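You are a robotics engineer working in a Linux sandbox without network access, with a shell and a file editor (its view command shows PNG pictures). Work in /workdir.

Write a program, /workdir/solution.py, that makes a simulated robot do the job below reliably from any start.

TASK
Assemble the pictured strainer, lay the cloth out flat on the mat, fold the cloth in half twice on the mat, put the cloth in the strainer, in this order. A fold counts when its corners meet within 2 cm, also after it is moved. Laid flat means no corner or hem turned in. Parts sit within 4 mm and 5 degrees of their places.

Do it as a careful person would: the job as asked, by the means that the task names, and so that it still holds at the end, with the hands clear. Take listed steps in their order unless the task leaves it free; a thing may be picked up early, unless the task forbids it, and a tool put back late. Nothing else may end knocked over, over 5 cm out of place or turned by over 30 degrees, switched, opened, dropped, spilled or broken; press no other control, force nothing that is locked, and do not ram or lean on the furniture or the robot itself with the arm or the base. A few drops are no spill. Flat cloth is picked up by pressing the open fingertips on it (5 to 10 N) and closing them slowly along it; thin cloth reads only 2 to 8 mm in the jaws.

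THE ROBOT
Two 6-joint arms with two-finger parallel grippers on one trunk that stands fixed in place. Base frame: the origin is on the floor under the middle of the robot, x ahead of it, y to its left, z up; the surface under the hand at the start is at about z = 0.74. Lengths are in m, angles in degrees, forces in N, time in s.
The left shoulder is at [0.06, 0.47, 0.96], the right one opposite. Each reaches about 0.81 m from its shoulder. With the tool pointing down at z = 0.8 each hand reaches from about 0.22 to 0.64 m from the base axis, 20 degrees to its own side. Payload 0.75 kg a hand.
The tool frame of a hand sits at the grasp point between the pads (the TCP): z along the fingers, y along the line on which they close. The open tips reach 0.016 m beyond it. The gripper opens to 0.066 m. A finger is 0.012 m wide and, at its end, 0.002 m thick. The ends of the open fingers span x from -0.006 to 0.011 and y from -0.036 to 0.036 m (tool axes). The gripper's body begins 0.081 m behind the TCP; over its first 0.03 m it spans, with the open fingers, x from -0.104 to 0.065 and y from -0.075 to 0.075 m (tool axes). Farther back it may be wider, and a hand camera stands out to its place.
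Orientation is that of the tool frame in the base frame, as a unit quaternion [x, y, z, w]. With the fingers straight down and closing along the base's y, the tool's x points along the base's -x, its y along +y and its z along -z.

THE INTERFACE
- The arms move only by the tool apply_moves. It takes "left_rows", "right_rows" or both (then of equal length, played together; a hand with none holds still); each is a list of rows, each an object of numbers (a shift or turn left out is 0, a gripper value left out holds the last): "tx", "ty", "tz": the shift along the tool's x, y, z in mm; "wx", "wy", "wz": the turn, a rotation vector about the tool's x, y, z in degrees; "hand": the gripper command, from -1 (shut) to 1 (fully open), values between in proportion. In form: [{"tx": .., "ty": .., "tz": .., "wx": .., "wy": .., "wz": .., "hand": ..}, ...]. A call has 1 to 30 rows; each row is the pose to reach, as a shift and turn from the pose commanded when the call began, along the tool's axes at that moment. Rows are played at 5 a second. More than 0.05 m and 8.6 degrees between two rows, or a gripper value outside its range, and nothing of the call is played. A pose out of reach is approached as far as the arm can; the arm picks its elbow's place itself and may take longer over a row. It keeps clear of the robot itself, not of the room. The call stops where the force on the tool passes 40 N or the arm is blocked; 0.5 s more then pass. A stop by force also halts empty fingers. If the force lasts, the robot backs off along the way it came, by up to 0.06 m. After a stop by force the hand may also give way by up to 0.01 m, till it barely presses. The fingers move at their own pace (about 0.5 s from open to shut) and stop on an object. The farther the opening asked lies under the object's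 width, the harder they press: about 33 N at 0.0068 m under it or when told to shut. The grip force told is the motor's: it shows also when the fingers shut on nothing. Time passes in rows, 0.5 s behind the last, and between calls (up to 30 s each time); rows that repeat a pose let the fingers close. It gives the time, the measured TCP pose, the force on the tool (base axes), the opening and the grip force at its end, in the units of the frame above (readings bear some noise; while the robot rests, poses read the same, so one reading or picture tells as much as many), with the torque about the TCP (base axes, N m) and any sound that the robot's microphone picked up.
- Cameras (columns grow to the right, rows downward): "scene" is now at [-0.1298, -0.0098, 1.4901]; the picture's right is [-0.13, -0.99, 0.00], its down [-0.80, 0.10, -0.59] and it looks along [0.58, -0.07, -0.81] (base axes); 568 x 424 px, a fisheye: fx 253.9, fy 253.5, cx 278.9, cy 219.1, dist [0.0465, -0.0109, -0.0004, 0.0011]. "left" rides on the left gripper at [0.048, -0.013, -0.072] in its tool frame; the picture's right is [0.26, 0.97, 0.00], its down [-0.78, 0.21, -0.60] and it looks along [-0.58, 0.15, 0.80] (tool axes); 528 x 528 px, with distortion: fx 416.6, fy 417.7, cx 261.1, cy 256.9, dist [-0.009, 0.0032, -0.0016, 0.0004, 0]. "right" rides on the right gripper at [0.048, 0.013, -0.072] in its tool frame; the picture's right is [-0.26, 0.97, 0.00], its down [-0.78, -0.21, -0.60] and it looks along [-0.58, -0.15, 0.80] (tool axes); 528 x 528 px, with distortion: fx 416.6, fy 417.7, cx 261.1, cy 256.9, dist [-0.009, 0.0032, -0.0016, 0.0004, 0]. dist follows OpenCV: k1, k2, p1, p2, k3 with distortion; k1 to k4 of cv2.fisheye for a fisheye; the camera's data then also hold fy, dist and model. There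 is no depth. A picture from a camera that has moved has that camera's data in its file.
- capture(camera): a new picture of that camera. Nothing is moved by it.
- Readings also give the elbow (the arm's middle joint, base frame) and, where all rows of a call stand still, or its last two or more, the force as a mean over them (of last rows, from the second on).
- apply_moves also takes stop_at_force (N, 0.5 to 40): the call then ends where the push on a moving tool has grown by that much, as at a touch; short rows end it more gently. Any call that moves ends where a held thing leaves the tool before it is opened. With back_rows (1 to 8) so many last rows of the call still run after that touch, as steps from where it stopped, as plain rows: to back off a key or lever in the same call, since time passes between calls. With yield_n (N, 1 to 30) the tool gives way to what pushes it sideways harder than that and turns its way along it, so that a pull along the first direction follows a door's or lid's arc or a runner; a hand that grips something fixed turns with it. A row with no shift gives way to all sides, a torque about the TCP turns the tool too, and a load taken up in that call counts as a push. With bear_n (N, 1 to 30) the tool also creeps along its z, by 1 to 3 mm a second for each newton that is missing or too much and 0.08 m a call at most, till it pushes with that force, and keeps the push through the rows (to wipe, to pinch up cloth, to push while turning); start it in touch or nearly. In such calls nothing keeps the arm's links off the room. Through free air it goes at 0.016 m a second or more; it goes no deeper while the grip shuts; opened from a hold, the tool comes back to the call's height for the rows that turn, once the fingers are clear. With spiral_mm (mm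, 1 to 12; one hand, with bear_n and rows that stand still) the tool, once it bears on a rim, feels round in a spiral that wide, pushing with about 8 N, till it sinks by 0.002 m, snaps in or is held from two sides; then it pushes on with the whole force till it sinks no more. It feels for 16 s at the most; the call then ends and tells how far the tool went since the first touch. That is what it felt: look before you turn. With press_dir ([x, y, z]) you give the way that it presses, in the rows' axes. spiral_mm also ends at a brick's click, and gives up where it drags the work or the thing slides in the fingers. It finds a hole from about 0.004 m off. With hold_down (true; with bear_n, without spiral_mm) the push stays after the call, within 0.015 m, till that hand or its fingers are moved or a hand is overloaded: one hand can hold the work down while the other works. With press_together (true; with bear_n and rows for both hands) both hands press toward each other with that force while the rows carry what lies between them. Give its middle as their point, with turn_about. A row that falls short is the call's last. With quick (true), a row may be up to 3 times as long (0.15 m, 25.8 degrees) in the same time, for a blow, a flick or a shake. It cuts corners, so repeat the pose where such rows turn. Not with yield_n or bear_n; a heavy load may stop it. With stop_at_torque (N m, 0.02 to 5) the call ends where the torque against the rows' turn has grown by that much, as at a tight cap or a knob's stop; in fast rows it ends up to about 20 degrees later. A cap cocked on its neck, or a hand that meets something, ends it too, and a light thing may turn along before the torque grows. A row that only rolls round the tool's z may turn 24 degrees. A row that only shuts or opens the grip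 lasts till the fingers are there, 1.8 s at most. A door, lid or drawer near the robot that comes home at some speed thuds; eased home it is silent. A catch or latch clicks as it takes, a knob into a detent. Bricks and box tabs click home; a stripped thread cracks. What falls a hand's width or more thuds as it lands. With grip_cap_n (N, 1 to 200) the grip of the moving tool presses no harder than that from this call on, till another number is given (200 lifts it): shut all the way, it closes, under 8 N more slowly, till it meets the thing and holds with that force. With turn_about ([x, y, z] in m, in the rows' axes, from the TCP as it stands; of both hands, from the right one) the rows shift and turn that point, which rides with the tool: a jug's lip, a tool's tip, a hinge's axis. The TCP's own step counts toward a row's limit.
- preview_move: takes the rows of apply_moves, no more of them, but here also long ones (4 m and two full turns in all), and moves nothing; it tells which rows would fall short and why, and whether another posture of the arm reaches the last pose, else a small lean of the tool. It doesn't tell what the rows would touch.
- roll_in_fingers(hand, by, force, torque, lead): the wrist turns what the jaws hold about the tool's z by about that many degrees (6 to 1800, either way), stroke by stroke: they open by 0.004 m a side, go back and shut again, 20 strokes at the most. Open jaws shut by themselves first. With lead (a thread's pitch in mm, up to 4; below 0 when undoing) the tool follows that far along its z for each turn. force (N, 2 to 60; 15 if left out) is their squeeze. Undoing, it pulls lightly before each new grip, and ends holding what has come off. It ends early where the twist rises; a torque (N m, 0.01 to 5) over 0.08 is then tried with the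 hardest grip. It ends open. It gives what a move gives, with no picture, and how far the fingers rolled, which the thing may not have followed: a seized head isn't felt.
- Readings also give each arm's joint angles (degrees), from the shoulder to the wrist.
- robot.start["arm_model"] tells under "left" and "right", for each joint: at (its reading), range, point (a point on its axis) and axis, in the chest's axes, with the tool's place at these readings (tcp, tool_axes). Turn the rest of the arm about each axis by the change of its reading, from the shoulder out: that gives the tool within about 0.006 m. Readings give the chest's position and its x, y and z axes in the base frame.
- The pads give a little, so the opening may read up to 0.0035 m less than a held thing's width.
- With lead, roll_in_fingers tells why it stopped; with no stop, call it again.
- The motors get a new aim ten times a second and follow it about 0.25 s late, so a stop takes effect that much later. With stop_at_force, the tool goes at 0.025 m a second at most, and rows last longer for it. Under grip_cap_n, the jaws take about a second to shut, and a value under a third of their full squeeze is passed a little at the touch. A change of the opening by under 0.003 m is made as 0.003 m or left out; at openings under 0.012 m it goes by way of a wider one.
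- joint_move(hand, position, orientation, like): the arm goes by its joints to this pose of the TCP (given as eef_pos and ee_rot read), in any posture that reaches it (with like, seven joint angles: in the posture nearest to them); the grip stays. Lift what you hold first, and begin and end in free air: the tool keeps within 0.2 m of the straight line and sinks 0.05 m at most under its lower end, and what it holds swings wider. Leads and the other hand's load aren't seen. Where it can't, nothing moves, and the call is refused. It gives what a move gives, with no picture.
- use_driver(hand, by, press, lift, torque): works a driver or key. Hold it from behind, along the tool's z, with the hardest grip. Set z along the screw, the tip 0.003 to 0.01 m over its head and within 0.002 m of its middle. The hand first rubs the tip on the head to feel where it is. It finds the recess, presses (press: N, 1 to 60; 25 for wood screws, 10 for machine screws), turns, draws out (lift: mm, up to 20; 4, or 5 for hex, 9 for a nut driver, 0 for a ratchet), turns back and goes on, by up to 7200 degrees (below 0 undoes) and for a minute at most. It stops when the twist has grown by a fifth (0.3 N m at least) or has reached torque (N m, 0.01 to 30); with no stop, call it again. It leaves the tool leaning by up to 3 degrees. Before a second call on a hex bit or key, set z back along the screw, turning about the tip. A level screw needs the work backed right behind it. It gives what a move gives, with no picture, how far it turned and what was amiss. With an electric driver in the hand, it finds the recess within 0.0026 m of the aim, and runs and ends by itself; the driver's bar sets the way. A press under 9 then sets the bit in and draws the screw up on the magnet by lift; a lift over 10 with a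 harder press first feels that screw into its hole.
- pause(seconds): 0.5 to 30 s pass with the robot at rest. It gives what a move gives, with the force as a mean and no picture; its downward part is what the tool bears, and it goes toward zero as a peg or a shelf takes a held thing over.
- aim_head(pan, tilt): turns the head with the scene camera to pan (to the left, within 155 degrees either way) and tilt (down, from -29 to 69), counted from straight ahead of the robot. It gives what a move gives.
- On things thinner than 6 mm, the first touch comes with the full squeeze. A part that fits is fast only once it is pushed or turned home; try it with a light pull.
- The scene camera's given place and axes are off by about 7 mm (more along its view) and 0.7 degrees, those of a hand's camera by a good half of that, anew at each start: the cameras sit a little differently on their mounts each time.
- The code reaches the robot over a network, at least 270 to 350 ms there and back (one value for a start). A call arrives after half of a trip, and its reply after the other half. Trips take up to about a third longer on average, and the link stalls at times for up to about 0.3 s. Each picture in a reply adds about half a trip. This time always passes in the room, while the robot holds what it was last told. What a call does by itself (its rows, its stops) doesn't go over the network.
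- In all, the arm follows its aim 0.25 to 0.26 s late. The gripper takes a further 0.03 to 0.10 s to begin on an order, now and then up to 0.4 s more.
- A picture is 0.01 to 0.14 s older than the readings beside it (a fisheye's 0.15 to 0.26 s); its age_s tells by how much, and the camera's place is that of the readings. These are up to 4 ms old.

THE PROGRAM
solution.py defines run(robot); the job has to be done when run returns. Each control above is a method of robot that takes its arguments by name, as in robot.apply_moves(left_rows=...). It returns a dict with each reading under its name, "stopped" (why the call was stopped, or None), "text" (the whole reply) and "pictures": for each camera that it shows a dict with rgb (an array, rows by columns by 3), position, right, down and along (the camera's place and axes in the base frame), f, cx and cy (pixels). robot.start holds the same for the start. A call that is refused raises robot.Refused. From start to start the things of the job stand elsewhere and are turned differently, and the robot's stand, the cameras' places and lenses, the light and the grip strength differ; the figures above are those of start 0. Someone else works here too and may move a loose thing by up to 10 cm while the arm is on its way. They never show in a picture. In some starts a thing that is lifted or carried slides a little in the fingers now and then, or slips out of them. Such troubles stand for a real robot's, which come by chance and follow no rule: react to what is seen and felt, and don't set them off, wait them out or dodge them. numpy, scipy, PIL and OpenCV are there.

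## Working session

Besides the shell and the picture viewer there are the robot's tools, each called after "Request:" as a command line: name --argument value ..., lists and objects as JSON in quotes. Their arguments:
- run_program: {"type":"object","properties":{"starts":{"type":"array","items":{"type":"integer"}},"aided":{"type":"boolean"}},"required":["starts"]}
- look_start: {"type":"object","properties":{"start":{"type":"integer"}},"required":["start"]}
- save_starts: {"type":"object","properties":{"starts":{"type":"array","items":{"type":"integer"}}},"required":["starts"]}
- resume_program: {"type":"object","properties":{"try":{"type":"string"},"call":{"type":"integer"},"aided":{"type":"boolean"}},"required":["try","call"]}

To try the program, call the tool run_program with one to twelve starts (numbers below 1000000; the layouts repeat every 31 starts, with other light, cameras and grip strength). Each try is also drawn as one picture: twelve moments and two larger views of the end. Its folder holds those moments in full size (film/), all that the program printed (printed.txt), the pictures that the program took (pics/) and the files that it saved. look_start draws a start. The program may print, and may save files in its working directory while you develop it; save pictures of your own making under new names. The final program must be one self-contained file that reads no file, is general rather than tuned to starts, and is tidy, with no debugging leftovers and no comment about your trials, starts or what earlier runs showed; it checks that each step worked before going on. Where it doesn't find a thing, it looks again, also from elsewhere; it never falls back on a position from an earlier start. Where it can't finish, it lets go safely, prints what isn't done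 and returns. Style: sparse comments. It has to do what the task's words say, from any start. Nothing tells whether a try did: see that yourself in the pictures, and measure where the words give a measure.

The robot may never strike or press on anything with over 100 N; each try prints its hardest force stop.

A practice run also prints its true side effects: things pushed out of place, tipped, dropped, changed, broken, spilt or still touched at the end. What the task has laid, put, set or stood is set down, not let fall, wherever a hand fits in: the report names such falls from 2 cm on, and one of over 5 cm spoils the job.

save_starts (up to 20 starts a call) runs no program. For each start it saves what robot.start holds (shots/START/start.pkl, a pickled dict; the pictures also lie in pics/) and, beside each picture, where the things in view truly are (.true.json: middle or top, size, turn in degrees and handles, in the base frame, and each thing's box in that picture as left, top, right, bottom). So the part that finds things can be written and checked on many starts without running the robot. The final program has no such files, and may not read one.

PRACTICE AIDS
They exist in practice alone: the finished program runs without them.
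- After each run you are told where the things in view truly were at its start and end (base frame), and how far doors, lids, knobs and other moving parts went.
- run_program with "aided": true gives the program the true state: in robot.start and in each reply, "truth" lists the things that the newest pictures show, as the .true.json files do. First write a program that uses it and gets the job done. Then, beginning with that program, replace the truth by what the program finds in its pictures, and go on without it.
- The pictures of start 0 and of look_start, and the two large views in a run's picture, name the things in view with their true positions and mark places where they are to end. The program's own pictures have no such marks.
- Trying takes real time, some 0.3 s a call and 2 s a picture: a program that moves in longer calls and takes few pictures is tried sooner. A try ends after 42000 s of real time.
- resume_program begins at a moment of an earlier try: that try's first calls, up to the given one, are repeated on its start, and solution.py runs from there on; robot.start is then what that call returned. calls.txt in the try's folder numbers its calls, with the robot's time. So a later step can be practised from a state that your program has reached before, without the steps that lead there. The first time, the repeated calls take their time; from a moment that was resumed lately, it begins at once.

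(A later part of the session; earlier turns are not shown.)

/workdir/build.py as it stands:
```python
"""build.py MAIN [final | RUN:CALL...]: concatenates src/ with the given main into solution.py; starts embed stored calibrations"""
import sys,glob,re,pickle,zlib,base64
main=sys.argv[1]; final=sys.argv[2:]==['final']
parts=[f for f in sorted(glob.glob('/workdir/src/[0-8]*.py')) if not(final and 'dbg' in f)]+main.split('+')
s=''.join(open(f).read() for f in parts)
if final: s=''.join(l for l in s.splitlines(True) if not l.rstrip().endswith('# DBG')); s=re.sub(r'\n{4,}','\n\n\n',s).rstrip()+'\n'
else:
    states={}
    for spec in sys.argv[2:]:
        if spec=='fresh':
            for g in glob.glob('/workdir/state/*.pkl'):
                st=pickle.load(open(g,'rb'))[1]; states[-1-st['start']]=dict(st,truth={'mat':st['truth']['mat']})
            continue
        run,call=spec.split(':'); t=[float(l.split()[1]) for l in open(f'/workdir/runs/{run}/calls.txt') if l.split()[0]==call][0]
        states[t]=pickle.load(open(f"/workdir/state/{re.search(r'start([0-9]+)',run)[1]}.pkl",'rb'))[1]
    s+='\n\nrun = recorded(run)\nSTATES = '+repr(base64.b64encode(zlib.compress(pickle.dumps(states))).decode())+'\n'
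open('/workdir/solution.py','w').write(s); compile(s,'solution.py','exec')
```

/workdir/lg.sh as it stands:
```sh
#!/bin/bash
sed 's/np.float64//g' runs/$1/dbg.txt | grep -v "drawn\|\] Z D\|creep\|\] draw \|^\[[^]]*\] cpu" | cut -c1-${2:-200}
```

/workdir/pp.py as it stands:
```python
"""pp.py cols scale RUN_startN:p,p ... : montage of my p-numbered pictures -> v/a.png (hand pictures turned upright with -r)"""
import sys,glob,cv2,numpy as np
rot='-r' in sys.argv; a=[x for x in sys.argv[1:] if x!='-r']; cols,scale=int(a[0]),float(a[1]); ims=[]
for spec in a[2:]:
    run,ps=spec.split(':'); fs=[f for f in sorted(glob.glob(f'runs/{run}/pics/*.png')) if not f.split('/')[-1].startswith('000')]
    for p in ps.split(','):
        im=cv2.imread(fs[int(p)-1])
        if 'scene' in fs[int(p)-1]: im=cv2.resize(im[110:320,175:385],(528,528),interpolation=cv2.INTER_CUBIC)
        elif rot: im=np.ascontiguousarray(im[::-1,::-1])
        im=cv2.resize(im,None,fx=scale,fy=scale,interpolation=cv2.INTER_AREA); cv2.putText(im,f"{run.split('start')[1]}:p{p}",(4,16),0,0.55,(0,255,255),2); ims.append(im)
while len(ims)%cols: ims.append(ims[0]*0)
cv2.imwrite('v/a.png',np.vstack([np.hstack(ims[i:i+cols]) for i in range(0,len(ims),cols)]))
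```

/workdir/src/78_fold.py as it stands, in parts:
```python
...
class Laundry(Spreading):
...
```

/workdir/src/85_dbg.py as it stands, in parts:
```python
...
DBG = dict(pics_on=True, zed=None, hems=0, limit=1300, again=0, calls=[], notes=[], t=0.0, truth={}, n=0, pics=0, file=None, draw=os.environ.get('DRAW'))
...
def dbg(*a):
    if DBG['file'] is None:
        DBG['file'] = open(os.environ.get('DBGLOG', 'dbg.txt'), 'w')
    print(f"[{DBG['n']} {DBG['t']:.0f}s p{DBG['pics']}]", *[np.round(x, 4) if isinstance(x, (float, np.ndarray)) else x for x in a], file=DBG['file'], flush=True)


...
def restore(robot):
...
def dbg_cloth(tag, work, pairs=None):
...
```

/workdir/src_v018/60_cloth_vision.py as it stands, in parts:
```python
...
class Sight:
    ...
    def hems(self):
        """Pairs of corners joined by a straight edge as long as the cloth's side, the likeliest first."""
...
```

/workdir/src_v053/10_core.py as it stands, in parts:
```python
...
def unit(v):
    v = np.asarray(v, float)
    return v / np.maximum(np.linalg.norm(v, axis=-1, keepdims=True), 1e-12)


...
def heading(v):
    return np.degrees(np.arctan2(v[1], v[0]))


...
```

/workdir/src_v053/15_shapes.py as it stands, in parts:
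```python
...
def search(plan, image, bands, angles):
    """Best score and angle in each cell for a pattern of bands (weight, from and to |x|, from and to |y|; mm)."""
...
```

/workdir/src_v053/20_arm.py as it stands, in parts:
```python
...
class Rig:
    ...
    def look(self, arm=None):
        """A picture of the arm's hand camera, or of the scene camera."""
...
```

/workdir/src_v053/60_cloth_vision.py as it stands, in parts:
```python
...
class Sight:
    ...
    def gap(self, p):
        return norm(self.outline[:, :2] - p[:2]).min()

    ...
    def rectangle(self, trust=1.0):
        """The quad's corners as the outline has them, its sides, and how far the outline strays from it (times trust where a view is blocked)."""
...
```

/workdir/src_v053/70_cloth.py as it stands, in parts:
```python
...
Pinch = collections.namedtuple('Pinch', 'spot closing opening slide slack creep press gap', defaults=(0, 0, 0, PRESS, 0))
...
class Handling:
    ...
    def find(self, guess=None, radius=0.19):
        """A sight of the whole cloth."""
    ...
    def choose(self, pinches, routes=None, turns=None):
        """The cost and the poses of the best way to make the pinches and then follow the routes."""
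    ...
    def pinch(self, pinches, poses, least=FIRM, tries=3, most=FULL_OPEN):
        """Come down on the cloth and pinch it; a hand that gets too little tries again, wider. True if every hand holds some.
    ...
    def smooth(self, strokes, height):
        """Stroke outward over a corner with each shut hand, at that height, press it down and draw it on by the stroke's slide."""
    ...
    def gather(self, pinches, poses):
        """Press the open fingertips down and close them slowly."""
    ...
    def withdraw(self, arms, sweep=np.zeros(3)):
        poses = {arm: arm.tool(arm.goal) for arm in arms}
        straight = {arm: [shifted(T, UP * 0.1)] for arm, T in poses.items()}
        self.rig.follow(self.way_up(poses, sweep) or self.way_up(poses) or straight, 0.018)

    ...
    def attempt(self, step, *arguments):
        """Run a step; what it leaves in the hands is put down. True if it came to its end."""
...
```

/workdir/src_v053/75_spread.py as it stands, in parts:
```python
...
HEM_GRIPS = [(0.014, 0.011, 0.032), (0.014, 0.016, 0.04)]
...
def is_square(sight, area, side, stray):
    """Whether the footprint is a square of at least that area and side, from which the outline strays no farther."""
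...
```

```bash
cd /workdir; ./lg.sh 054_start7 190; cat pq.py pl.py
```

```text
[1 721s p0] restored 7
[1 721s p0] VARIANT s=0.11
[1 721s p0] STEP nothing
[1 721s p0] DONE run True [66.0, 66.0]
[10 729s p4] Z seen held [1, 0, 2] free [-11, 16, 20] h-f [-268, -30, -13] h [-23, -14] z [1, 21, -1, -3] most 274 [66.0, 66.0]
[10 729s p4] folded? 1 0.5317 [138. 277. 138. 279.] 0.0026
[10 729s p4] strip errors [30.2 -7.5  0. ] -0.9627
[10 729s p4] STEP turn_strip
[10 729s p4] turn strip [30.2 -7.5  0. ] -0.9627
[21 752s p4] DONE run True [0.0, 0.0]
[25 756s p6] Z seen held [1, -1, 1] free [-10, 17, 20] h-f [-266, -17, -9] h [5, -17] z [1, 21, 2, 1] most 271 [66.0, 65.6]
[25 756s p6] folded? 1 0.529 [137. 273. 138. 281.] 0.0032
[25 756s p6] strip errors [0.3 0.5 0. ] 1.8561
[25 756s p6] STEP fold_again
[25 756s p6] clamp right 55 10 [ 0.3102 -0.0474  0.7576]
[25 756s p6] tent 24 [-0.   0.9 -0.4] [(0.01781638548011761), (0.012089806118410752), (0.007495969894937938)]
[31 769s p6] pressed [('left', array([ 2.3,  0.8,  2.8, -0. , -0.7, -0. ]), [-0.7, 1.8, 8.2], array([-0. ,  0.9, -0.4]), 24)]
[32 772s p6] pinched [('left', 0.0038, array([-1. ,  0.1,  2.9]))] [44]
[32 772s p6] Z pinched held [2, -1, 1] free [-9, 17, 20] h-f [-239, -17, -9] h [21, -21] z [1, 21, 2, 1] most 244 [3.8, 65.6]
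[34 777s p6] Z lifted held [0, -1, 1] free [-8, 17, 19] h-f [-212, -18, -9] h [35, -26] z [1, 20, 2, 1] most 216 [3.7, 65.6]
[39 783s p7] Z entered held [0, -2, 1] free [-8, 17, 19] h-f [-209, -18, -9] h [37, -27] z [1, 20, 2, 1] most 213 [3.8, 65.6]
[45 790s p8] Z traced held [0, -1, 8] free [-8, 17, 20] h-f [-226, -10, -6] h [20, -18] z [1, 21, 9, 1] most 230 [3.8, 65.6]
[48 793s p9] pressed [('left', array([ 4. , -3.3,  3.4, -0.5, -1.1, -0.6]), [-1.2, -0.8, 7.6], array([-0. ,  0.9, -0.4]), 24)]
[49 795s p9] pinched [('left', 0.0435, array([6.1, 0. , 3.6]))] [0]
[49 795s p9] Z spread held [-1, 0, 4] free [0, 17, 18] h-f [-223, -2, -4] h [7, -16] z [1, 19, 8, 4] most 223 [43.5, 65.6]
[52 798s p9] Z under held [0, -1, 6] free [0, 17, 18] h-f [-225, 0, 2] h [5, -13] z [1, 19, 15, 9] most 225 [43.5, 65.6]
[54 801s p10] Z clamped held [-1, 1, 5] free [0, 17, 18] h-f [-218, 1, 14] h [11, -12] z [1, 19, 26, 21] most 220 [43.5, 2.8]
[54 801s p10] bite right [[26, 0, -18], [25, -4, -16]]
[57 805s p11] Z handed held [-1, 1, 5] free [0, 17, 18] h-f [-218, 1, 12] h [11, -12] z [1, 19, 25, 20] most 220 [43.6, 2.8]
[60 809s p12] pulled [[-25.8, 122.8], [-14.5, -7.7], [239.0, -20.6], [253.5, 128.6]] 0.0194
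[60 809s p12] pulled open 0.48 top 0.771 [[265, -14, 24], [504, -3, 22], [506, -23, 1], [266, -15, 18]] sides [239  29 241   6]
[60 809s p12] clamp left 55 0 [0.2677 0.0491 0.7546]
[60 809s p12] turnover left 180 -90 50 [0.5099 0.0712 0.76  ]
[60 809s p12] turnover right 180 75 50 [ 0.4856 -0.0541  0.76  ]
[72 828s p12] Z under held [-1, 1, 5] free [-3, 19, 21] h-f [-241, -1, 11] h [-12, -13] z [1, 22, 25, 20] most 244 [49.6, 2.8]
[74 830s p13] Z clamped held [-1, 1, 5] free [-3, 19, 21] h-f [-241, -1, 11] h [-12, -13] z [1, 22, 25, 20] most 244 [0.0, 2.8]
[74 830s p13] bite left []
[88 846s p14] Z under held [-1, 1, 5] free [-3, 19, 21] h-f [-241, -2, 12] h [-12, -13] z [1, 22, 26, 21] most 244 [50.4, 2.8]
[90 849s p15] Z clamped held [-1, 1, 5] free [-4, 19, 21] h-f [-242, -3, 12] h [-12, -13] z [1, 22, 26, 21] most 245 [2.2, 2.8]
[90 849s p15] bite left []
[95 860s p16] Z laid held [-7, -1, -6] free [-6, 21, 18] h-f [-9, 1, 18] h [223, -9] z [1, 19, 25, 31] most 33 [2.2, 3.3]
[97 863s p17] Z opened held [-8, -2, -3] free [0, 4, 6] h-f [-1, 13, 8] h [235, -5] z [1, 7, 11, 14] most 20 [15.9, 15.7]
[98 864s p17] Z left held [-8, -2, -3] free [0, 7, 12] h-f [-1, 13, 7] h [235, -4] z [1, 13, 13, 16] most 22 [15.9, 15.7]
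[99 867s p17] Z released held [-8, -2, -3] free [0, 7, 12] h-f [-1, 13, 7] h [235, -4] z [1, 13, 13, 16] most 22 [15.9, 15.7]
[99 867s p17] DONE run True [15.9, 15.7]
[102 873s p19] Z seen held [-8, -2, -3] free [0, 7, 12] h-f [-1, 13, 7] h [235, -4] z [1, 13, 13, 16] most 22 [65.9, 65.9]
[102 873s p19] folded? 1 0.2657 [136. 134. 145. 140.] 0.0052
[102 873s p19] STEP pat
[109 888s p19] pressed [('right', array([ 2. ,  0.5,  4.1,  0. , -0.7,  0.3]), [1.7, 4.0, 11.4], array([-0.8, -0.6, -0.1]), 4)]
[110 890s p19] pinched [('right', 0.0, array([ 1.2, -0.7,  4.9]))] [0]
[111 893s p19] DONE run True [65.9, 0.0]
[114 897s p21] Z seen held [-8, -1, -4] free [1, 6, 11] h-f [1, 11, 8] h [234, -9] z [1, 12, 12, 16] most 21 [65.9, 66.0]
[114 897s p21] folded? 2 0.2677 [134. 134. 146. 142.] 0.007
[114 897s p21] STEP find_strainer
[116 901s p22] sieve 0.86432105 0.6912 [ 0.3934 -0.3774  0.791 ] -0.4429 [{'name': 'strainer', 'centre': [0.397, -0.374, 0.809], 'size': [0.216, 0.216, 0.036], 'yaw': -90.0, 'tilt': 0, 'foot
[116 901s p22] strainer [-1.6  0.2 -0.   0.   0.  -0.5]
[116 901s p22] DONE run True [65.9, 66.0]
[116 901s p22] folded? 2 0.2677 [134. 134. 146. 142.] 0.007
[116 901s p22] packet errors [11.9  3.9 -1. ] 8.6247
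[116 901s p22] STEP lift_into_sieve
[116 901s p22] clamp right 55 0 [ 0.4883 -0.0522  0.7576]
[116 901s p22] leans [50, 45, 40, 40, 40, 40, 40, 40, 40, 40, 40, 35, 35, 40, 40, 40] 90
[116 901s p22] tent 36 [ 0.1  0.8 -0.6] [(0.007565793033242581), (0.0031245057205172566), (0.011475960521768545)]
[122 912s p22] pressed [('left', array([ 2.1, -1.1,  3.4,  0.1, -1.3, -1. ]), [-2.0, 3.0, 14.6], array([ 0.1,  0.8, -0.6]), 36)]
[123 914s p22] pinched [('left', 0.0039, array([-1. , -1.5,  3.8]))] [44]
[123 914s p22] Z pinched held [-4, 1, -4] free [2, 7, 12] h-f [-1, 11, 8] h [232, -20] z [1, 13, 13, 17] most 21 [3.9, 66.0]
[125 919s p22] Z lifted held [-4, 1, -4] free [-3, 6, 11] h-f [-4, 10, 7] h [221, -23] z [1, 12, 11, 15] most 18 [3.8, 66.0]
[131 927s p23] Z entered held [-4, 1, -4] free [-1, 6, 10] h-f [-3, 11, 7] h [220, -23] z [1, 11, 11, 15] most 19 [3.8, 66.0]
[137 934s p24] Z traced held [-3, 0, -4] free [-3, 10, 16] h-f [-6, 10, 9] h [240, -9] z [2, 18, 17, 21] most 24 [3.8, 66.0]
[142 940s p25] pressed [('left', array([ 0.3, -0.9,  3.7,  0.2, -1. , -1.2]), [-2.3, 1.3, 13.8], array([ 0.1,  0.8, -0.6]), 36)]
[143 941s p25] pinched [('left', 0.0446, array([0.6, 2.3, 3.6]))] [0]
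[143 941s p25] Z spread held [-5, 0, -4] free [0, 10, 14] h-f [-3, 11, 9] h [236, -10] z [4, 18, 18, 22] most 24 [44.6, 66.0]
[146 944s p25] Z under held [-5, -1, -5] free [-2, 12, 17] h-f [-5, 12, 10] h [235, -7] z [7, 24, 23, 28] most 27 [44.6, 66.0]
[148 947s p26] Z clamped held [-6, 0, -5] free [-3, 7, 8] h-f [-5, 9, 1] h [232, -12] z [21, 29, 23, 28] most 15 [44.6, 3.9]
[148 947s p26] bite right [[-16, 1, -16], [-23, 3, -24], [-26, -7, -25], [-22, 5, -19]]
[151 951s p27] Z handed held [-5, 1, -5] free [-3, 6, 8] h-f [-5, 9, 0] h [231, -13] z [20, 28, 22, 27] most 15 [44.1, 3.9]
[155 966s p27] Z hung held [-5, -1, -4] free [-3, 7, 6] h-f [-5, 8, -2] h [71, -245] z [297, 303, 296, 300] most 14 [66.0, 3.8]
[157 971s p28] Z laid held [-5, -1, -3] free [-2, 11, 7] h-f [-4, 10, -1] h [174, -379] z [90, 97, 91, 94] most 17 [66.0, 3.8]
[159 974s p29] Z opened held [-5, -3, -4] free [-3, 19, 12] h-f [-5, 13, 3] h [174, -374] z [89, 101, 96, 100] most 26 [66.0, 15.7]
[160 975s p29] Z left held [-4, -1, -4] free [-6, 4, 17] h-f [-8, 8, 7] h [179, -392] z [59, 76, 73, 77] most 22 [66.0, 15.7]
[161 977s p29] Z released held [-4, -1, -4] free [-6, 4, 17] h-f [-8, 8, 7] h [179, -392] z [59, 76, 73, 77] most 22 [66.0, 15.7]
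[161 977s p29] DONE run True [66.0, 15.7]
[165 983s p31] Z seen held [-4, -1, -4] free [-6, 4, 17] h-f [-8, 8, 7] h [179, -392] z [59, 76, 73, 77] most 22 [66.0, 65.9]
[165 983s p31] folded? 2 0.2638 [141. 140. 136. 134.] 0.0185
[165 983s p31] in sieve 0.0855 0.2638 False
"""pq.py cols scale RUN_startN:p,p ... : like pp.py, for resumed runs (counts from the end using the log)"""
import sys,glob,cv2,re,numpy as np
rot='-r' in sys.argv; a=[x for x in sys.argv[1:] if x!='-r']; cols,scale=int(a[0]),float(a[1]); ims=[]
for spec in a[2:]:
    run,ps=spec.split(':'); fs=sorted(glob.glob(f'runs/{run}/pics/*.png'),key=lambda f:int(f.split('/')[-1].split('_')[0]))
    total=int(re.findall(r' p(\d+)\]',open(f'runs/{run}/dbg.txt').read())[-1]); fs=fs[-total:]
    for p in ps.split(','):
        im=cv2.imread(fs[int(p)-1])
        if 'scene' in fs[int(p)-1]: im=cv2.resize(im[110:320,175:385],(528,528),interpolation=cv2.INTER_CUBIC)
        elif rot: im=np.ascontiguousarray(im[::-1,::-1])
        im=cv2.resize(im,None,fx=scale,fy=scale,interpolation=cv2.INTER_AREA); cv2.putText(im,f"{run.split('start')[1]}:p{p}",(4,16),0,0.55,(0,255,255),2); ims.append(im)
while len(ims)%cols: ims.append(ims[0]*0)
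cv2.imwrite('v/a.png',np.vstack([np.hstack(ims[i:i+cols]) for i in range(0,len(ims),cols)]))
"""pl.py cols scale RUN_startN:count ... : the last pictures of runs"""
import sys,glob,cv2,numpy as np
a=sys.argv[1:]; cols,scale=int(a[0]),float(a[1]); ims=[]
for spec in a[2:]:
    run,n=spec.split(':'); fs=sorted(glob.glob(f'runs/{run}/pics/*.png'),key=lambda f:int(f.split('/')[-1].split('_')[0]))
    for f in (fs[-int(n):] if ',' not in n else [fs[-int(k)] for k in n.split(',') if k]):
        im=cv2.imread(f)
        if 'scene' in f: im=cv2.resize(im[110:320,235:445],(528,528),interpolation=cv2.INTER_CUBIC)
        im=cv2.resize(im,None,fx=scale,fy=scale,interpolation=cv2.INTER_AREA); cv2.putText(im,f"{run[:3]} {f.split('/')[-1][:-4]}",(4,16),0,0.5,(0,255,255),2); ims.append(im)
while len(ims)%cols: ims.append(ims[0]*0)
cv2.imwrite('v/a.png',np.vstack([np.hstack(ims[i:i+cols]) for i in range(0,len(ims),cols)]))
```

```bash
cd /workdir && python3 pq.py 5 0.72 054_start7:7,8,9,10,11,12,17,18,19,20,23,24,25,26,27,28,29,30,31
```

```text
(no output)
```

View /workdir/v/a.png

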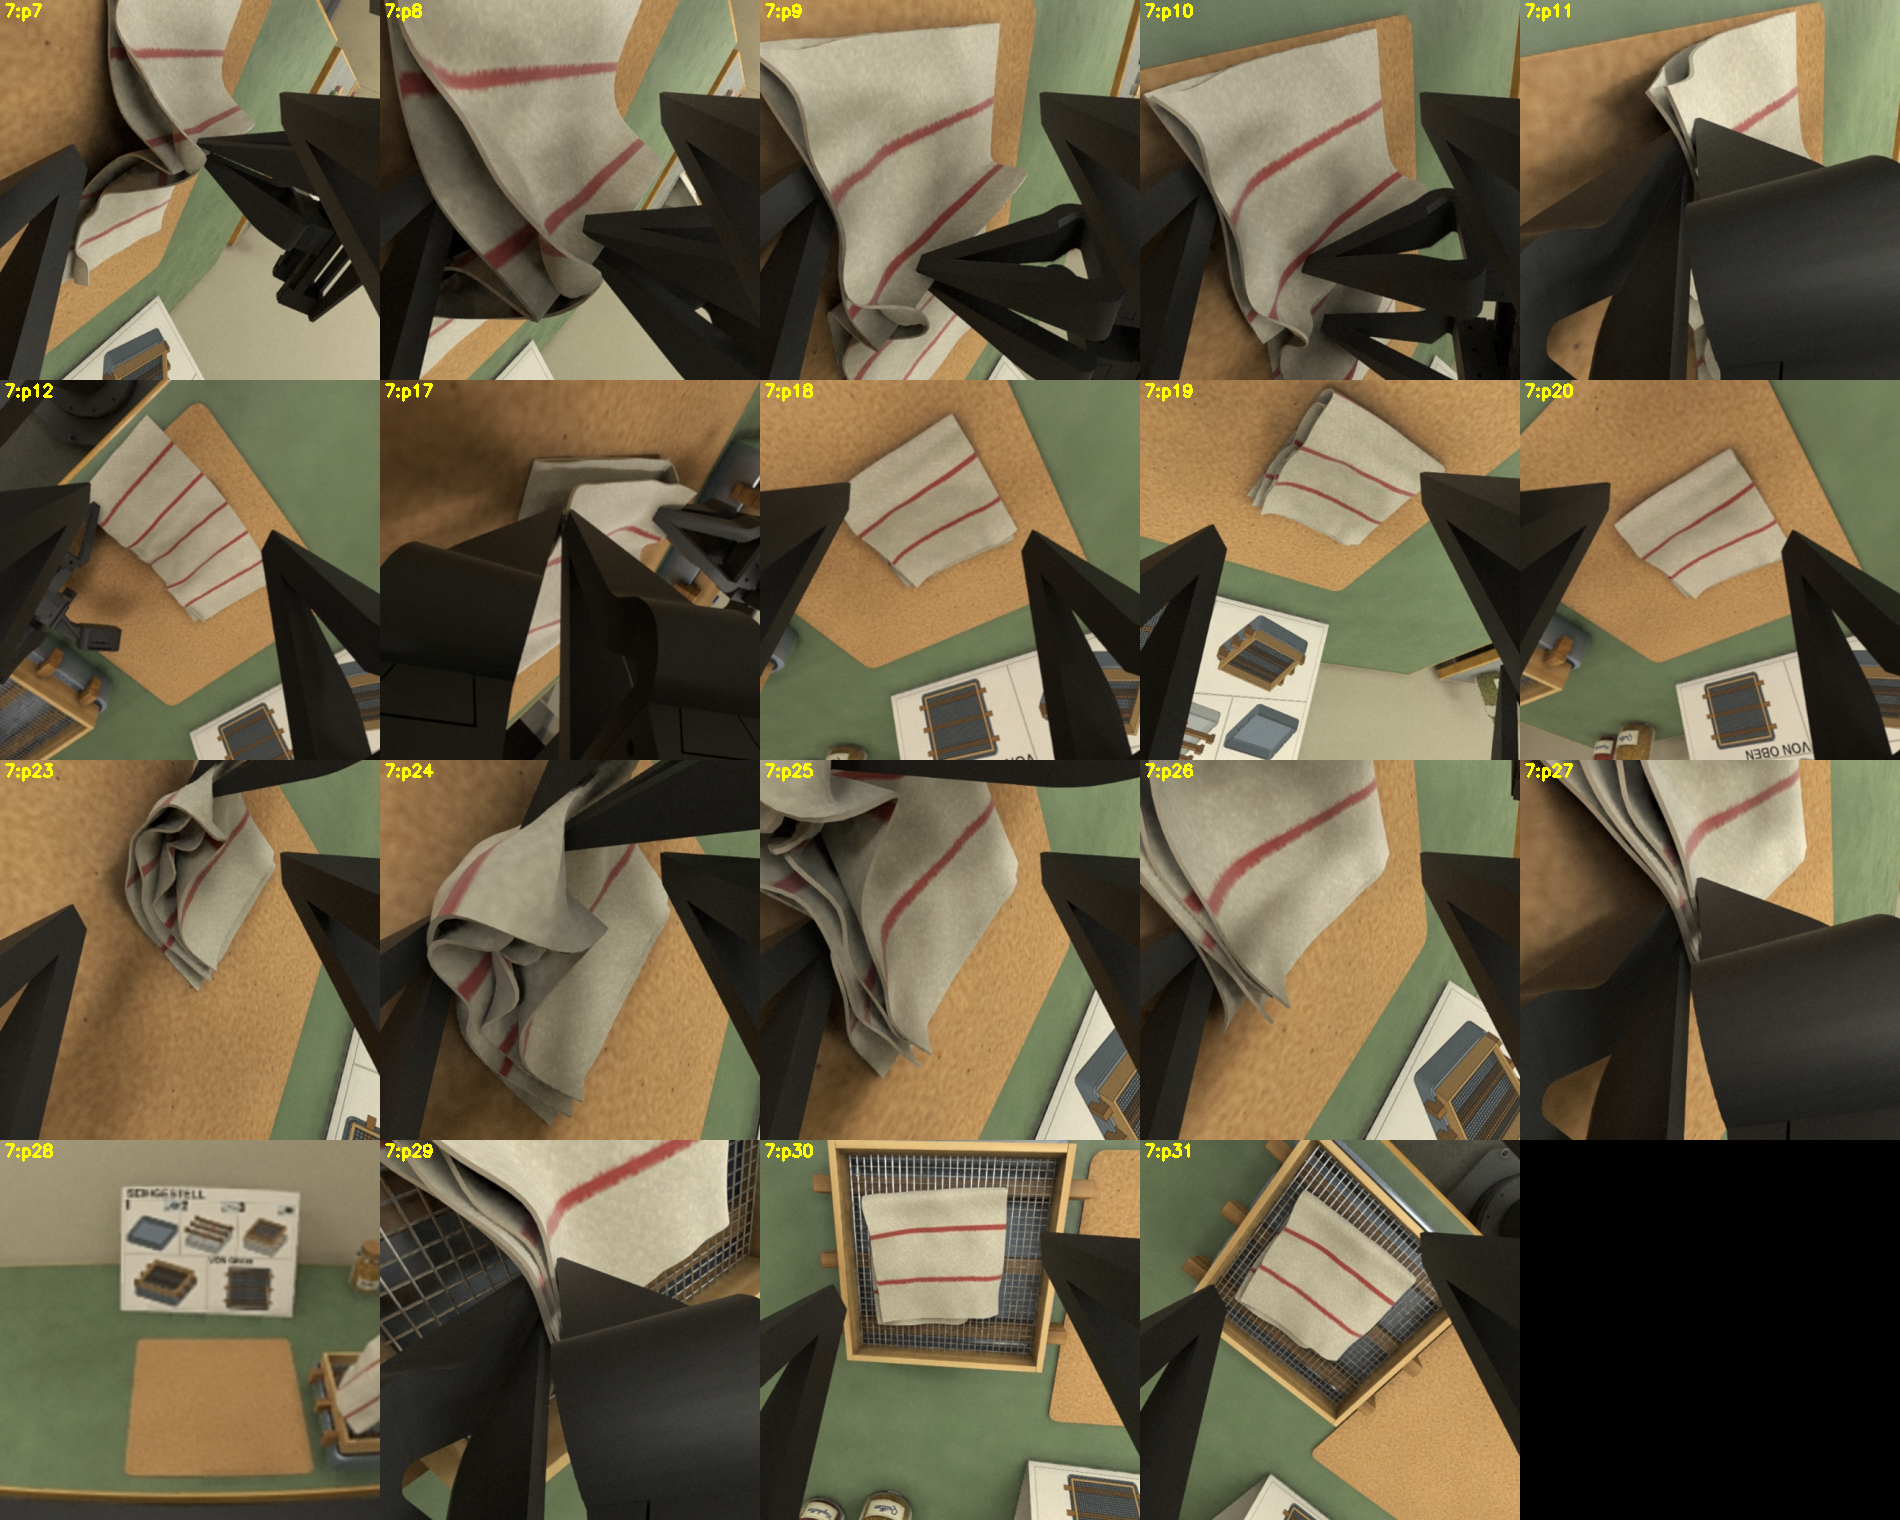

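```bash
cd /workdir && cat > an58.py <<'EOF'
import sys,glob,re,ast,numpy as np
for f in sorted(sum([glob.glob(f'runs/{r}_start*/dbg.txt') for r in sys.argv[1:]],[])):
    print(f.split('/')[1]); step=None; w=[]; kind=None; hems=[]; fold=False
    for l in open(f):
        l=l.replace('np.float64','')
        if ' STEP ' in l: step=l.split()[-1]; w=[]; hems=[]; fold=step=='fold_once'
        if '] hem ' in l: hems.append((float(l.split()[4]),l.split()[-1]))
        if '] pinched [' in l: w.append(''.join(f'{a[0]}{float(b)*1000:.1f} ' for a,b in re.findall(r"'(\w+)', ([\d.]+)",l))+l[l.rindex('['):].strip())
        mm=re.search(r'\] (STATE|FLAT) open ([\d.]+) top [\d.]+ (\[\[.*\]\]) sides (.*)',l)
        if mm and float(mm[2])>0.85:
            c=np.array(ast.literal_eval(mm[3])); o=np.argsort(c[:,0]); near=sorted(o[:2],key=lambda i:-c[i,1]); far=sorted(o[2:],key=lambda i:-c[i,1])
            print('  ',mm[1],step,[h[1][0] for h in hems] if mm[1]=='STATE' else '',w if step in('lay_by_corners','open_out') else '','near',[(int(i),int(c[i,2])) for i in near],'far',[(int(i),int(c[i,2])) for i in far],mm[4])
        if fold and 'Z seen' in l: print('   F1',l[l.index('held'):l.index('h-f')]); fold=False
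EOF
python3 an58.py 036 037 038 039 | cut -c1-210
```

```text
036_start1
   STATE lay_by_corners ['n'] ['l2.6 r2.2 [32, 32]'] near [(0, 1), (3, 1)] far [(1, 7), (2, 12)] [271 267 266 276]
   FLAT square_up   near [(0, 1), (3, 1)] far [(1, 4), (2, 9)] [275 271 272 276]
   F1 held [0, 1, 2] free [-2, 4, 3] 
   STATE lay_by_corners ['n'] ['l1.9 r2.2 [32, 32]'] near [(2, 1), (3, 3)] far [(1, 9), (0, 16)] [270 271 272 264]
   FLAT square_up   near [(2, 1), (3, 2)] far [(1, 9), (0, 12)] [273 273 275 273]
   F1 held [-3, 4, -1] free [0, 1, 3] 
036_start11
   FLAT square_up   near [(1, 18), (2, 1)] far [(0, 7), (3, 1)] [269 267 276 274]
   F1 held [5, -14, 0] free [-29, -25, 11] 
   STATE lay_by_corners ['n'] ['l1.7 r2.1 [32, 32]'] near [(0, 4), (3, 1)] far [(1, 2), (2, 15)] [273 266 262 278]
   FLAT square_up   near [(0, 3), (3, 1)] far [(1, 1), (2, 12)] [274 270 267 278]
   F1 held [-1, -3, 4] free [0, 1, 2] 
036_start14
   STATE open_out [] ['l1.8 [42]', 'r2.1 [32]'] near [(3, 8), (0, 6)] far [(2, 26), (1, 18)] [252 262 248 269]
   STATE lay_by_corners ['n', 'n', 'f', 'n'] ['l17.9 r18.6 [32, 32]'] near [(3, 12), (0, 1)] far [(2, 12), (1, 14)] [261 268 259 267]
   FLAT square_up   near [(3, 12), (0, 1)] far [(2, 7), (1, 13)] [269 272 268 268]
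   F1 held [-33, 13, -2] free [7, 6, 11] 
   STATE open_out [] ['l1.1 [26]', 'l2.4 [38]', 'r1.9 [32]', 'r1.9 [26]'] near [(2, 4), (1, 2)] far [(3, 20), (0, 18)] [265 274 265 253]
   FLAT draw_on_mat   near [(2, 4), (1, 1)] far [(3, 12), (0, 10)] [272 274 272 270]
   F1 held [-3, -5, 4] free [-24, -3, 2] 
036_start2
   STATE open_out [] ['l2.5 [42]', 'r2.5 [32]', 'r0.0 [26]', 'r0.0 [38]', 'r2.5 [50]'] near [(1, 2), (2, 1)] far [(0, 17), (3, 2)] [272 272 253 197]
   STATE lay_by_corners ['n'] ['l1.8 r2.2 [32, 32]'] near [(0, 5), (3, 4)] far [(1, 13), (2, 13)] [263 257 267 270]
   FLAT square_up   near [(0, 3), (3, 5)] far [(1, 10), (2, 10)] [268 261 272 271]
   F1 held [-1, 5, 10] free [0, 6, 8] 
036_start3
   STATE lay_by_corners ['n', 'f', 'n'] ['l2.2 r2.3 [32, 32]'] near [(3, 3), (0, 1)] far [(2, 15), (1, 17)] [266 269 257 261]
   FLAT square_up   near [(3, 4), (0, 1)] far [(2, 13), (1, 11)] [273 272 265 267]
   F1 held [-1, -3, 5] free [-1, -12, 3] 
036_start5
   STATE lay_by_corners ['f', 'n', 'n', 'f', 'n'] ['l2.2 r5.8 [32, 32]'] near [(1, 1), (2, 1)] far [(0, 14), (3, 32)] [257 269 256 252]
   FLAT square_up   near [(1, 1), (2, 1)] far [(0, 13), (3, 8)] [259 274 272 274]
   F1 held [2, 1, 2] free [-4, -5, 2] 
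036_start6
   STATE lay_by_corners ['n'] ['l2.2 r1.9 [32, 32]'] near [(1, 4), (2, 4)] far [(0, 12), (3, 1)] [256 272 268 262]
   FLAT square_up   near [(1, 3), (2, 4)] far [(0, 13), (3, 1)] [269 274 274 271]
   F1 held [2, 0, 2] free [-4, -3, 8] 
   STATE lay_by_corners ['n'] ['l2.3 r2.4 [32, 32]'] near [(3, 15), (0, 4)] far [(2, 15), (1, 16)] [263 264 263 274]
   FLAT square_up   near [(3, 13), (0, 4)] far [(2, 11), (1, 7)] [270 272 268 275]
   F1 held [-1, -9, 5] free [-17, -13, 15] 
   STATE open_out [] ['l1.5 [26]', 'r4.0 [32]'] near [(2, 1), (1, 3)] far [(3, 31), (0, 25)] [231 277 221 253]
036_start9
   STATE lay_by_corners ['n'] ['l2.1 r2.1 [32, 32]'] near [(0, 4), (3, 5)] far [(1, 15), (2, 13)] [254 270 271 272]
   FLAT square_up   near [(0, 3), (3, 5)] far [(1, 11), (2, 5)] [270 274 275 275]
   F1 held [-2, 5, 1] free [4, 6, 5] 
   STATE lay_by_corners ['n'] ['l2.4 r2.4 [32, 32]'] near [(2, 7), (3, 6)] far [(1, 16), (0, 17)] [270 259 273 267]
   FLAT square_up   near [(2, 6), (3, 6)] far [(1, 14), (0, 14)] [272 268 274 272]
   F1 held [-2, 3, 1] free [0, 0, 9] 
037_start0
   STATE lay_by_corners ['n'] ['l2.1 r5.7 [32, 32]'] near [(1, 1), (0, 5)] far [(2, 15), (3, 1)] [274 254 272 271]
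   STATE lay_by_corners ['n'] ['l2.3 r2.3 [40, 40]'] near [(2, 1), (3, 4)] far [(1, 16), (0, 13)] [274 259 275 267]
   FLAT square_up   near [(2, 1), (3, 1)] far [(1, 16), (0, 10)] [276 264 276 272]
   F1 held [-2, -2, 11] free [-11, -3, 11] 
037_start10
037_start12
   STATE lay_by_corners ['n'] ['l1.9 r1.6 [32, 32]'] near [(2, 1), (1, 1)] far [(3, 13), (0, 5)] [261 273 266 271]
   STATE lay_by_corners ['n'] ['l1.9 r2.2 [32, 32]'] near [(3, 1), (0, 6)] far [(2, 9), (1, 18)] [258 271 262 276]
   FLAT square_up   near [(3, 1), (0, 4)] far [(2, 6), (1, 12)] [269 274 271 277]
   F1 held [1, 7, 13] free [-3, 6, 1] 
037_start13
   STATE lay_by_corners ['n'] ['l2.0 r2.0 [32, 32]'] near [(0, 11), (1, 9)] far [(3, 1), (2, 9)] [268 268 269 272]
   STATE lay_by_corners ['n'] ['l2.5 r8.1 [32, 32]'] near [(3, 8), (2, 2)] far [(0, 15), (1, 1)] [271 276 272 265]
   FLAT square_up   near [(3, 8), (2, 2)] far [(0, 10), (1, 1)] [276 276 275 273]
   F1 held [5, 4, 1] free [1, 2, 14] 
037_start15
   STATE lay_by_corners ['n'] ['l2.3 r2.3 [32, 32]'] near [(0, 3), (3, 11)] far [(1, 14), (2, 15)] [261 270 260 274]
   FLAT square_up   near [(0, 3), (3, 12)] far [(1, 13), (2, 14)] [270 272 264 274]
   F1 held [-9, -3, 21] free [-1, -7, 13] 
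037_start4
   STATE lay_by_corners ['n'] ['l2.2 r1.5 [32, 32]'] near [(0, 1), (3, 1)] far [(1, 15), (2, 4)] [256 273 268 277]
   FLAT square_up   near [(0, 1), (3, 1)] far [(1, 13), (2, 3)] [270 275 275 277]
   F1 held [2, 0, 3] free [-4, -2, 8] 
037_start7
   STATE lay_by_corners ['n'] ['l2.3 r2.2 [32, 32]'] near [(2, 3), (3, 3)] far [(1, 20), (0, 1)] [264 258 276 276]
   FLAT square_up   near [(2, 2), (3, 4)] far [(1, 19), (0, 1)] [270 261 277 276]
   F1 held [2, 2, 1] free [-18, -9, 20] 
037_start8
038_start1
038_start10
038_start12
038_start3
038_start5
038_start8
039_start1
039_start12
039_start3
```

```bash
cd /workdir && for s in 4 7 15 13; do echo == $s; ./lg.sh 037_start$s 175 | grep "STEP\|STATE\|FLAT\|pinched" | sed -n 1,32p | awk '/fold_once/{exit} {print}' | cut -c1-175; done
```

```text
== 4
[206 336s p51] STATE open 0.28 top 0.797 [[681, 384, -3], [677, 283, -3], [565, 249, -3], [617, 357, 21]] sides [101 116 122  73]
[206 336s p51] STEP open_out
[212 348s p51] pinched [('left', 0.0022, array([ 0.8, -1.1,  4.5]))] [42]
[224 385s p52] pinched [('right', 0.0078, array([-2.7,  0.1,  2.3]))] [32]
[244 425s p53] pinched [('right', 0.0, array([0.1, 0.7, 4.5]))] [26]
[251 435s p53] pinched [('right', 0.002, array([0.3, 1. , 1.6]))] [38]
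[269 478s p54] pinched [('right', 0.0029, array([-0.2,  0.9,  3.9]))] [26]
[288 514s p57] STATE open 0.82 top 0.772 [[564, 86, 1], [313, 112, 1], [312, -164, 5], [542, -143, 4]] sides [252 276 230 231]
[288 514s p57] STEP lay_by_corners
[296 534s p57] pinched [('left', 0.0022, array([ 2.4, -0.3,  2. ])), ('right', 0.0015, array([1.7, 2. , 1.3]))] [32, 32]
[310 563s p59] STATE open 0.98 top 0.759 [[303, 141, 1], [558, 118, 15], [556, -155, 4], [289, -136, 1]] sides [256 273 268 277]
[310 563s p59] STEP square_up
[318 581s p59] pinched [('left', 0.0, array([ 0.1, -1.4,  2.3])), ('right', 0.0, array([ 0.2, -0.2,  2.2]))] [0, 0]
[319 584s p59] STEP square_up
[327 601s p59] pinched [('left', 0.0, array([-0.1, -1.3,  2.6])), ('right', 0.0, array([-1.5, -0.8,  2. ]))] [0, 0]
[332 608s p61] STEP square_up
[341 628s p61] pinched [('left', 0.0, array([ 1.2, -1. ,  2.8])), ('right', 0.0, array([ 1. , -0.2,  2. ]))] [0, 0]
[346 636s p63] FLAT open 1.0 top 0.757 [[298, 136, 1], [567, 116, 13], [552, -158, 3], [279, -140, 1]] sides [270 275 275 277]
[346 636s p63] STEP find_strainer
== 7
[242 381s p57] STATE open 0.25 top 0.793 [[644, 403, -3], [625, 295, -3], [560, 204, -3], [616, 373, -2]] sides [110 112 178  41]
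[242 381s p57] STEP open_out
[249 396s p57] pinched [('left', 0.0025, array([-2.6, -0.3, -0.6]))] [42]
[260 429s p58] pinched [('right', 0.0083, array([-1.5,  0.2,  2.1]))] [32]
[281 471s p59] pinched [('right', 0.0, array([3.5, 1.1, 1.9]))] [26]
[288 486s p59] pinched [('right', 0.0, array([ 0.5, -1.2,  2.4]))] [38]
[293 498s p59] pinched [('right', 0.0025, array([2.1, 0.8, 2.3]))] [50]
[312 535s p62] STATE open 0.83 top 0.775 [[316, -150, 1], [302, 122, 1], [572, 106, 10], [543, -100, 29]] sides [272 271 209 233]
[312 535s p62] STEP lay_by_corners
[319 558s p62] pinched [('left', 0.0023, array([-2. ,  0.5,  1.1])), ('right', 0.0022, array([2.4, 0.8, 1.4]))] [32, 32]
[334 592s p66] STATE open 0.98 top 0.764 [[562, -123, 1], [557, 140, 20], [301, 167, 3], [287, -109, 3]] sides [264 258 276 276]
[334 592s p66] STEP square_up
[343 612s p66] pinched [('left', 0.0, array([-1.3, -0.1,  1.3])), ('right', 0.0, array([-1.8, -1.8,  2.3]))] [0, 0]
[344 615s p66] STEP square_up
[351 630s p66] pinched [('left', 0.0, array([-1. ,  0.5,  0.9])), ('right', 0.0, array([ 1.5, -0.4,  1.3]))] [0, 0]
[355 636s p68] FLAT open 1.0 top 0.763 [[558, -127, 1], [556, 142, 19], [296, 163, 2], [283, -114, 4]] sides [270 261 277 276]
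[355 636s p68] STEP find_strainer
== 15
[194 336s p50] STATE open 0.32 top 0.79 [[652, 415, -3], [641, 318, 2], [529, 264, -3], [528, 350, 28]] sides [ 98 124  91 143]
[194 336s p50] STEP open_out
[200 355s p50] pinched [('left', 0.0027, array([-1.6,  2.8,  0.5]))] [42]
[212 388s p51] pinched [('right', 0.0023, array([-1.1, -1.9,  2.8]))] [32]
[236 435s p52] pinched [('right', 0.0015, array([0.1, 1.3, 1.4]))] [26]
[257 474s p55] STATE open 0.8 top 0.772 [[549, 138, 1], [361, 174, 3], [302, -93, 1], [554, -108, 20]] sides [191 273 253 247]
[257 474s p55] STEP lay_by_corners
[264 493s p55] pinched [('left', 0.0023, array([ 0.2, -0.8,  0.8])), ('right', 0.0023, array([0.2, 1.4, 1.4]))] [32, 32]
[276 520s p57] STATE open 0.97 top 0.759 [[314, 140, 3], [575, 134, 14], [576, -136, 15], [316, -134, 11]] sides [261 270 260 274]
[276 520s p57] STEP square_up
[284 539s p57] pinched [('left', 0.0, array([0.2, 1.1, 0.7])), ('right', 0.0, array([0.4, 0.3, 1.8]))] [0, 0]
[285 541s p57] STEP square_up
[293 559s p57] pinched [('left', 0.0, array([ 1.6, -0.8,  1.4])), ('right', 0.0, array([-0.4,  0.6,  1.5]))] [0, 0]
[302 572s p61] FLAT open 0.97 top 0.758 [[313, 140, 3], [583, 135, 13], [580, -137, 14], [316, -134, 12]] sides [270 272 264 274]
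[302 572s p61] STEP find_strainer
== 13
[368 603s p77] STATE open 0.25 top 0.805 [[668, 352, -3], [636, 264, -3], [580, 208, -3], [611, 326, 22]] sides [ 94  79 125  67]
[368 603s p77] STEP open_out
[375 617s p77] pinched [('left', 0.0025, array([1.5, 1.4, 2.5]))] [42]
[387 652s p78] pinched [('right', 0.0087, array([-1.1,  0.8,  1.4]))] [32]
[408 696s p79] pinched [('right', 0.0, array([-0.7, -1.2,  3.4]))] [26]
[413 704s p79] pinched [('right', 0.0017, array([-0.3, -1.2,  3.7]))] [38]
[426 728s p83] STATE open 0.56 top 0.775 [[547, 173, 1], [379, 8, 1], [483, -155, 1], [346, 70, 10]] sides [236 193 263 226]
[426 728s p83] STEP lay_by_corners
[434 748s p83] pinched [('left', 0.002, array([1.7, 2.8, 1.3])), ('right', 0.002, array([-1. ,  1.2,  1.9]))] [32, 32]
[450 782s p87] STATE open 0.97 top 0.757 [[304, 124, 11], [310, -144, 9], [578, -152, 9], [576, 117, 1]] sides [268 268 269 272]
[450 782s p87] STEP lay_by_corners
[457 806s p87] pinched [('left', 0.0025, array([-1. , -0.3,  1.5])), ('right', 0.0081, array([ 1.6, -0.1,  2.3]))] [32, 32]
[469 838s p89] STATE open 0.98 top 0.759 [[573, 119, 15], [583, -151, 1], [307, -162, 2], [308, 110, 8]] sides [271 276 272 265]
[469 838s p89] STEP square_up
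[475 855s p89] pinched [('left', 0.0, array([ 1.4, -0.5,  1.6])), ('right', 0.0, array([-0.4,  0.7,  2.2]))] [0, 0]
[476 858s p89] STEP square_up
[483 874s p89] pinched [('left', 0.0, array([ 1.9, -0.2,  1.6])), ('right', 0.0, array([1.1, 1.3, 2.6]))] [0, 0]
[491 884s p93] FLAT open 1.0 top 0.756 [[574, 123, 10], [579, -153, 1], [303, -157, 2], [301, 118, 8]] sides [276 276 275 273]
[491 884s p93] STEP find_strainer
```

```bash
cd /workdir && cat > exp/b3.py <<'EOF'


def near_pass(work, sight, grip):
    pairs = [pair for pair in sight.pairs() if pair[0] < 9 and (pair[1].place + pair[2].place)[0] / 2 < sight.middle[0] - 0.05][:3]
    work.attempt(work.lay_by_corners, sight, pairs, grip)
    sight = work.find(work.place)
    dbg_cloth('STATE', work); is_square(sight, 0, 0, 1)
    dbg('blunt', mm(sight.rectangle()[0] - sight.quad()).tolist(), [round(1000 * sight.gap(p), 1) for p in sight.quad()])
    return sight


def crimp(work, pinches):
    poses = work.choose(pinches)[1]
    work.pinch(pinches, poses, tries=1)
    dbg_cloth('held', work)
    work.gather({arm: p._replace(opening=0, gap=p.opening) for arm, p in pinches.items()}, poses)
    dbg_cloth('spread', work)
    work.rig.holding = []
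    work.withdraw(list(pinches))
    dbg_cloth('CRIMPED', work)
    [work.rig.look(arm) for arm in pinches]


def press(work, quad):
    strokes = {arm: Pinch(p + unit(quad.mean(0) - p) * 0.025, heading(p - quad.mean(0)), 0, slack=90, press=5) for arm, p in zip(work.rig.arms, quad[[3, 2]])}
    work.smooth(strokes, 0.008)
    dbg_cloth('PRESSED', work)
    [work.rig.look(arm) for arm in strokes]


def run(robot):
    rig, mat, sieve = restore(robot)
    work = Laundry(rig, mat, sieve)
    DBG['limit'] = DBG['t'] + 600
    left, right = rig.arms
    sight = work.find(work.place)
    dbg_cloth('STATE', work)
    sight = near_pass(work, sight, (0.04, 0.011, 0.032))
    sight = near_pass(work, sight, HEM_GRIPS[0])
    quad = sight.quad()
    down, along = unit(quad[0] - quad[3]), unit(quad[2] - quad[3])
    diagonal = unit(down - along)
    crimp(work, {left: Pinch(quad[3] + along * 0.014 + down * 0.03, heading(down), 0.03), right: Pinch(quad[2] + diagonal * 0.036, heading(diagonal), 0.032)})
    press(work, quad)
    sight = near_pass(work, work.find(work.place), HEM_GRIPS[0])
    quad = sight.quad()
    crimp(work, {arm: Pinch(p + unit(quad.mean(0) - p) * 0.024, heading(p - quad.mean(0)) + 90, 0.034) for arm, p in zip(rig.arms, quad[[3, 2]])})
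    press(work, quad)
    near_pass(work, work.find(work.place), (0.05, 0.011, 0.032))
EOF
python3 build.py exp/b3.py 037_start15:257
```

```text
(no output)
```

Request:
resume_program --try "037_start15" --call 257 --aided true

```text
start 15: the program crashed; ended at 697 s after 105 calls; force stops 0; side effects: none; picture: runs/055_start15/film.png
truly, at the start (base frame, m): bearer rail middle [0.557, -0.347, 0.757], turned -93.0 degrees; bearer rail middle [0.614, -0.312, 0.757], turned -91.0 degrees; bearer rail middle [0.648, -0.32, 0.757], turned -90.0 degrees; strainer middle [0.375, 0.356, 0.758], turned -86.0 degrees; cloth middle [0.566, 0.329, 0.757], its own corners [[0.644, 0.415, 0.741], [0.633, 0.318, 0.746], [0.521, 0.264, 0.741], [0.547, 0.348, 0.784]], 30% lying open; mat top [0.453, 0.0, 0.744], turned 90.0 degrees; strain sieve top [0.375, 0.356, 0.751], turned -86.0 degrees; stoneware dish middle [0.398, -0.325, 0.765], turned -90.0 degrees
truly, at the end (base frame, m): bearer rail middle [0.322, -0.325, 0.791], turned -90.0 degrees; bearer rail middle [0.398, -0.324, 0.791], turned -90.0 degrees; bearer rail middle [0.473, -0.324, 0.791], turned -90.0 degrees; strainer middle [0.398, -0.324, 0.809], turned -90.0 degrees; cloth middle [0.437, 0.002, 0.746], its own corners [[0.3, 0.139, 0.749], [0.571, 0.136, 0.754], [0.558, -0.133, 0.758], [0.305, -0.136, 0.745]], 98% lying open; mat top [0.453, 0.0, 0.744], turned 90.0 degrees; strain sieve top [0.398, -0.324, 0.802], turned -90.0 degrees; stoneware dish middle [0.398, -0.325, 0.765], turned -90.0 degrees
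Traceback (most recent call last):
  File "solution.py", line 2800, in run
    fn(Recorder(robot))
    ~~^^^^^^^^^^^^^^^^^
  File "solution.py", line 3014, in run
    crimp(work, {arm: Pinch(p + unit(quad.mean(0) - p) * 0.024, heading(p - quad.mean(0)) + 90, 0.034) for arm, p in zip(rig.arms, quad[[3, 2]])})
    ~~~~~^^^^^^^^^^^^^^^^^^^^^^^^^^^^^^^^^^^^^^^^^^^^^^^^^^^^^^^^^^^^^^^^^^^^^^^^^^^^^^^^^^^^^^^^^^^^^^^^^^^^^^^^^^^^^^^^^^^^^^^^^^^^^^^^^^^^^^^^^
  File "solution.py", line 2981, in crimp
    work.pinch(pinches, poses, tries=1)
    ~~~~~~~~~~^^^^^^^^^^^^^^^^^^^^^^^^^
  File "solution.py", line 1884, in pinch
    rig, arms = self.rig, list(poses)
                          ~~~~^^^^^^^
TypeError: 'NoneType' object is not iterable
```

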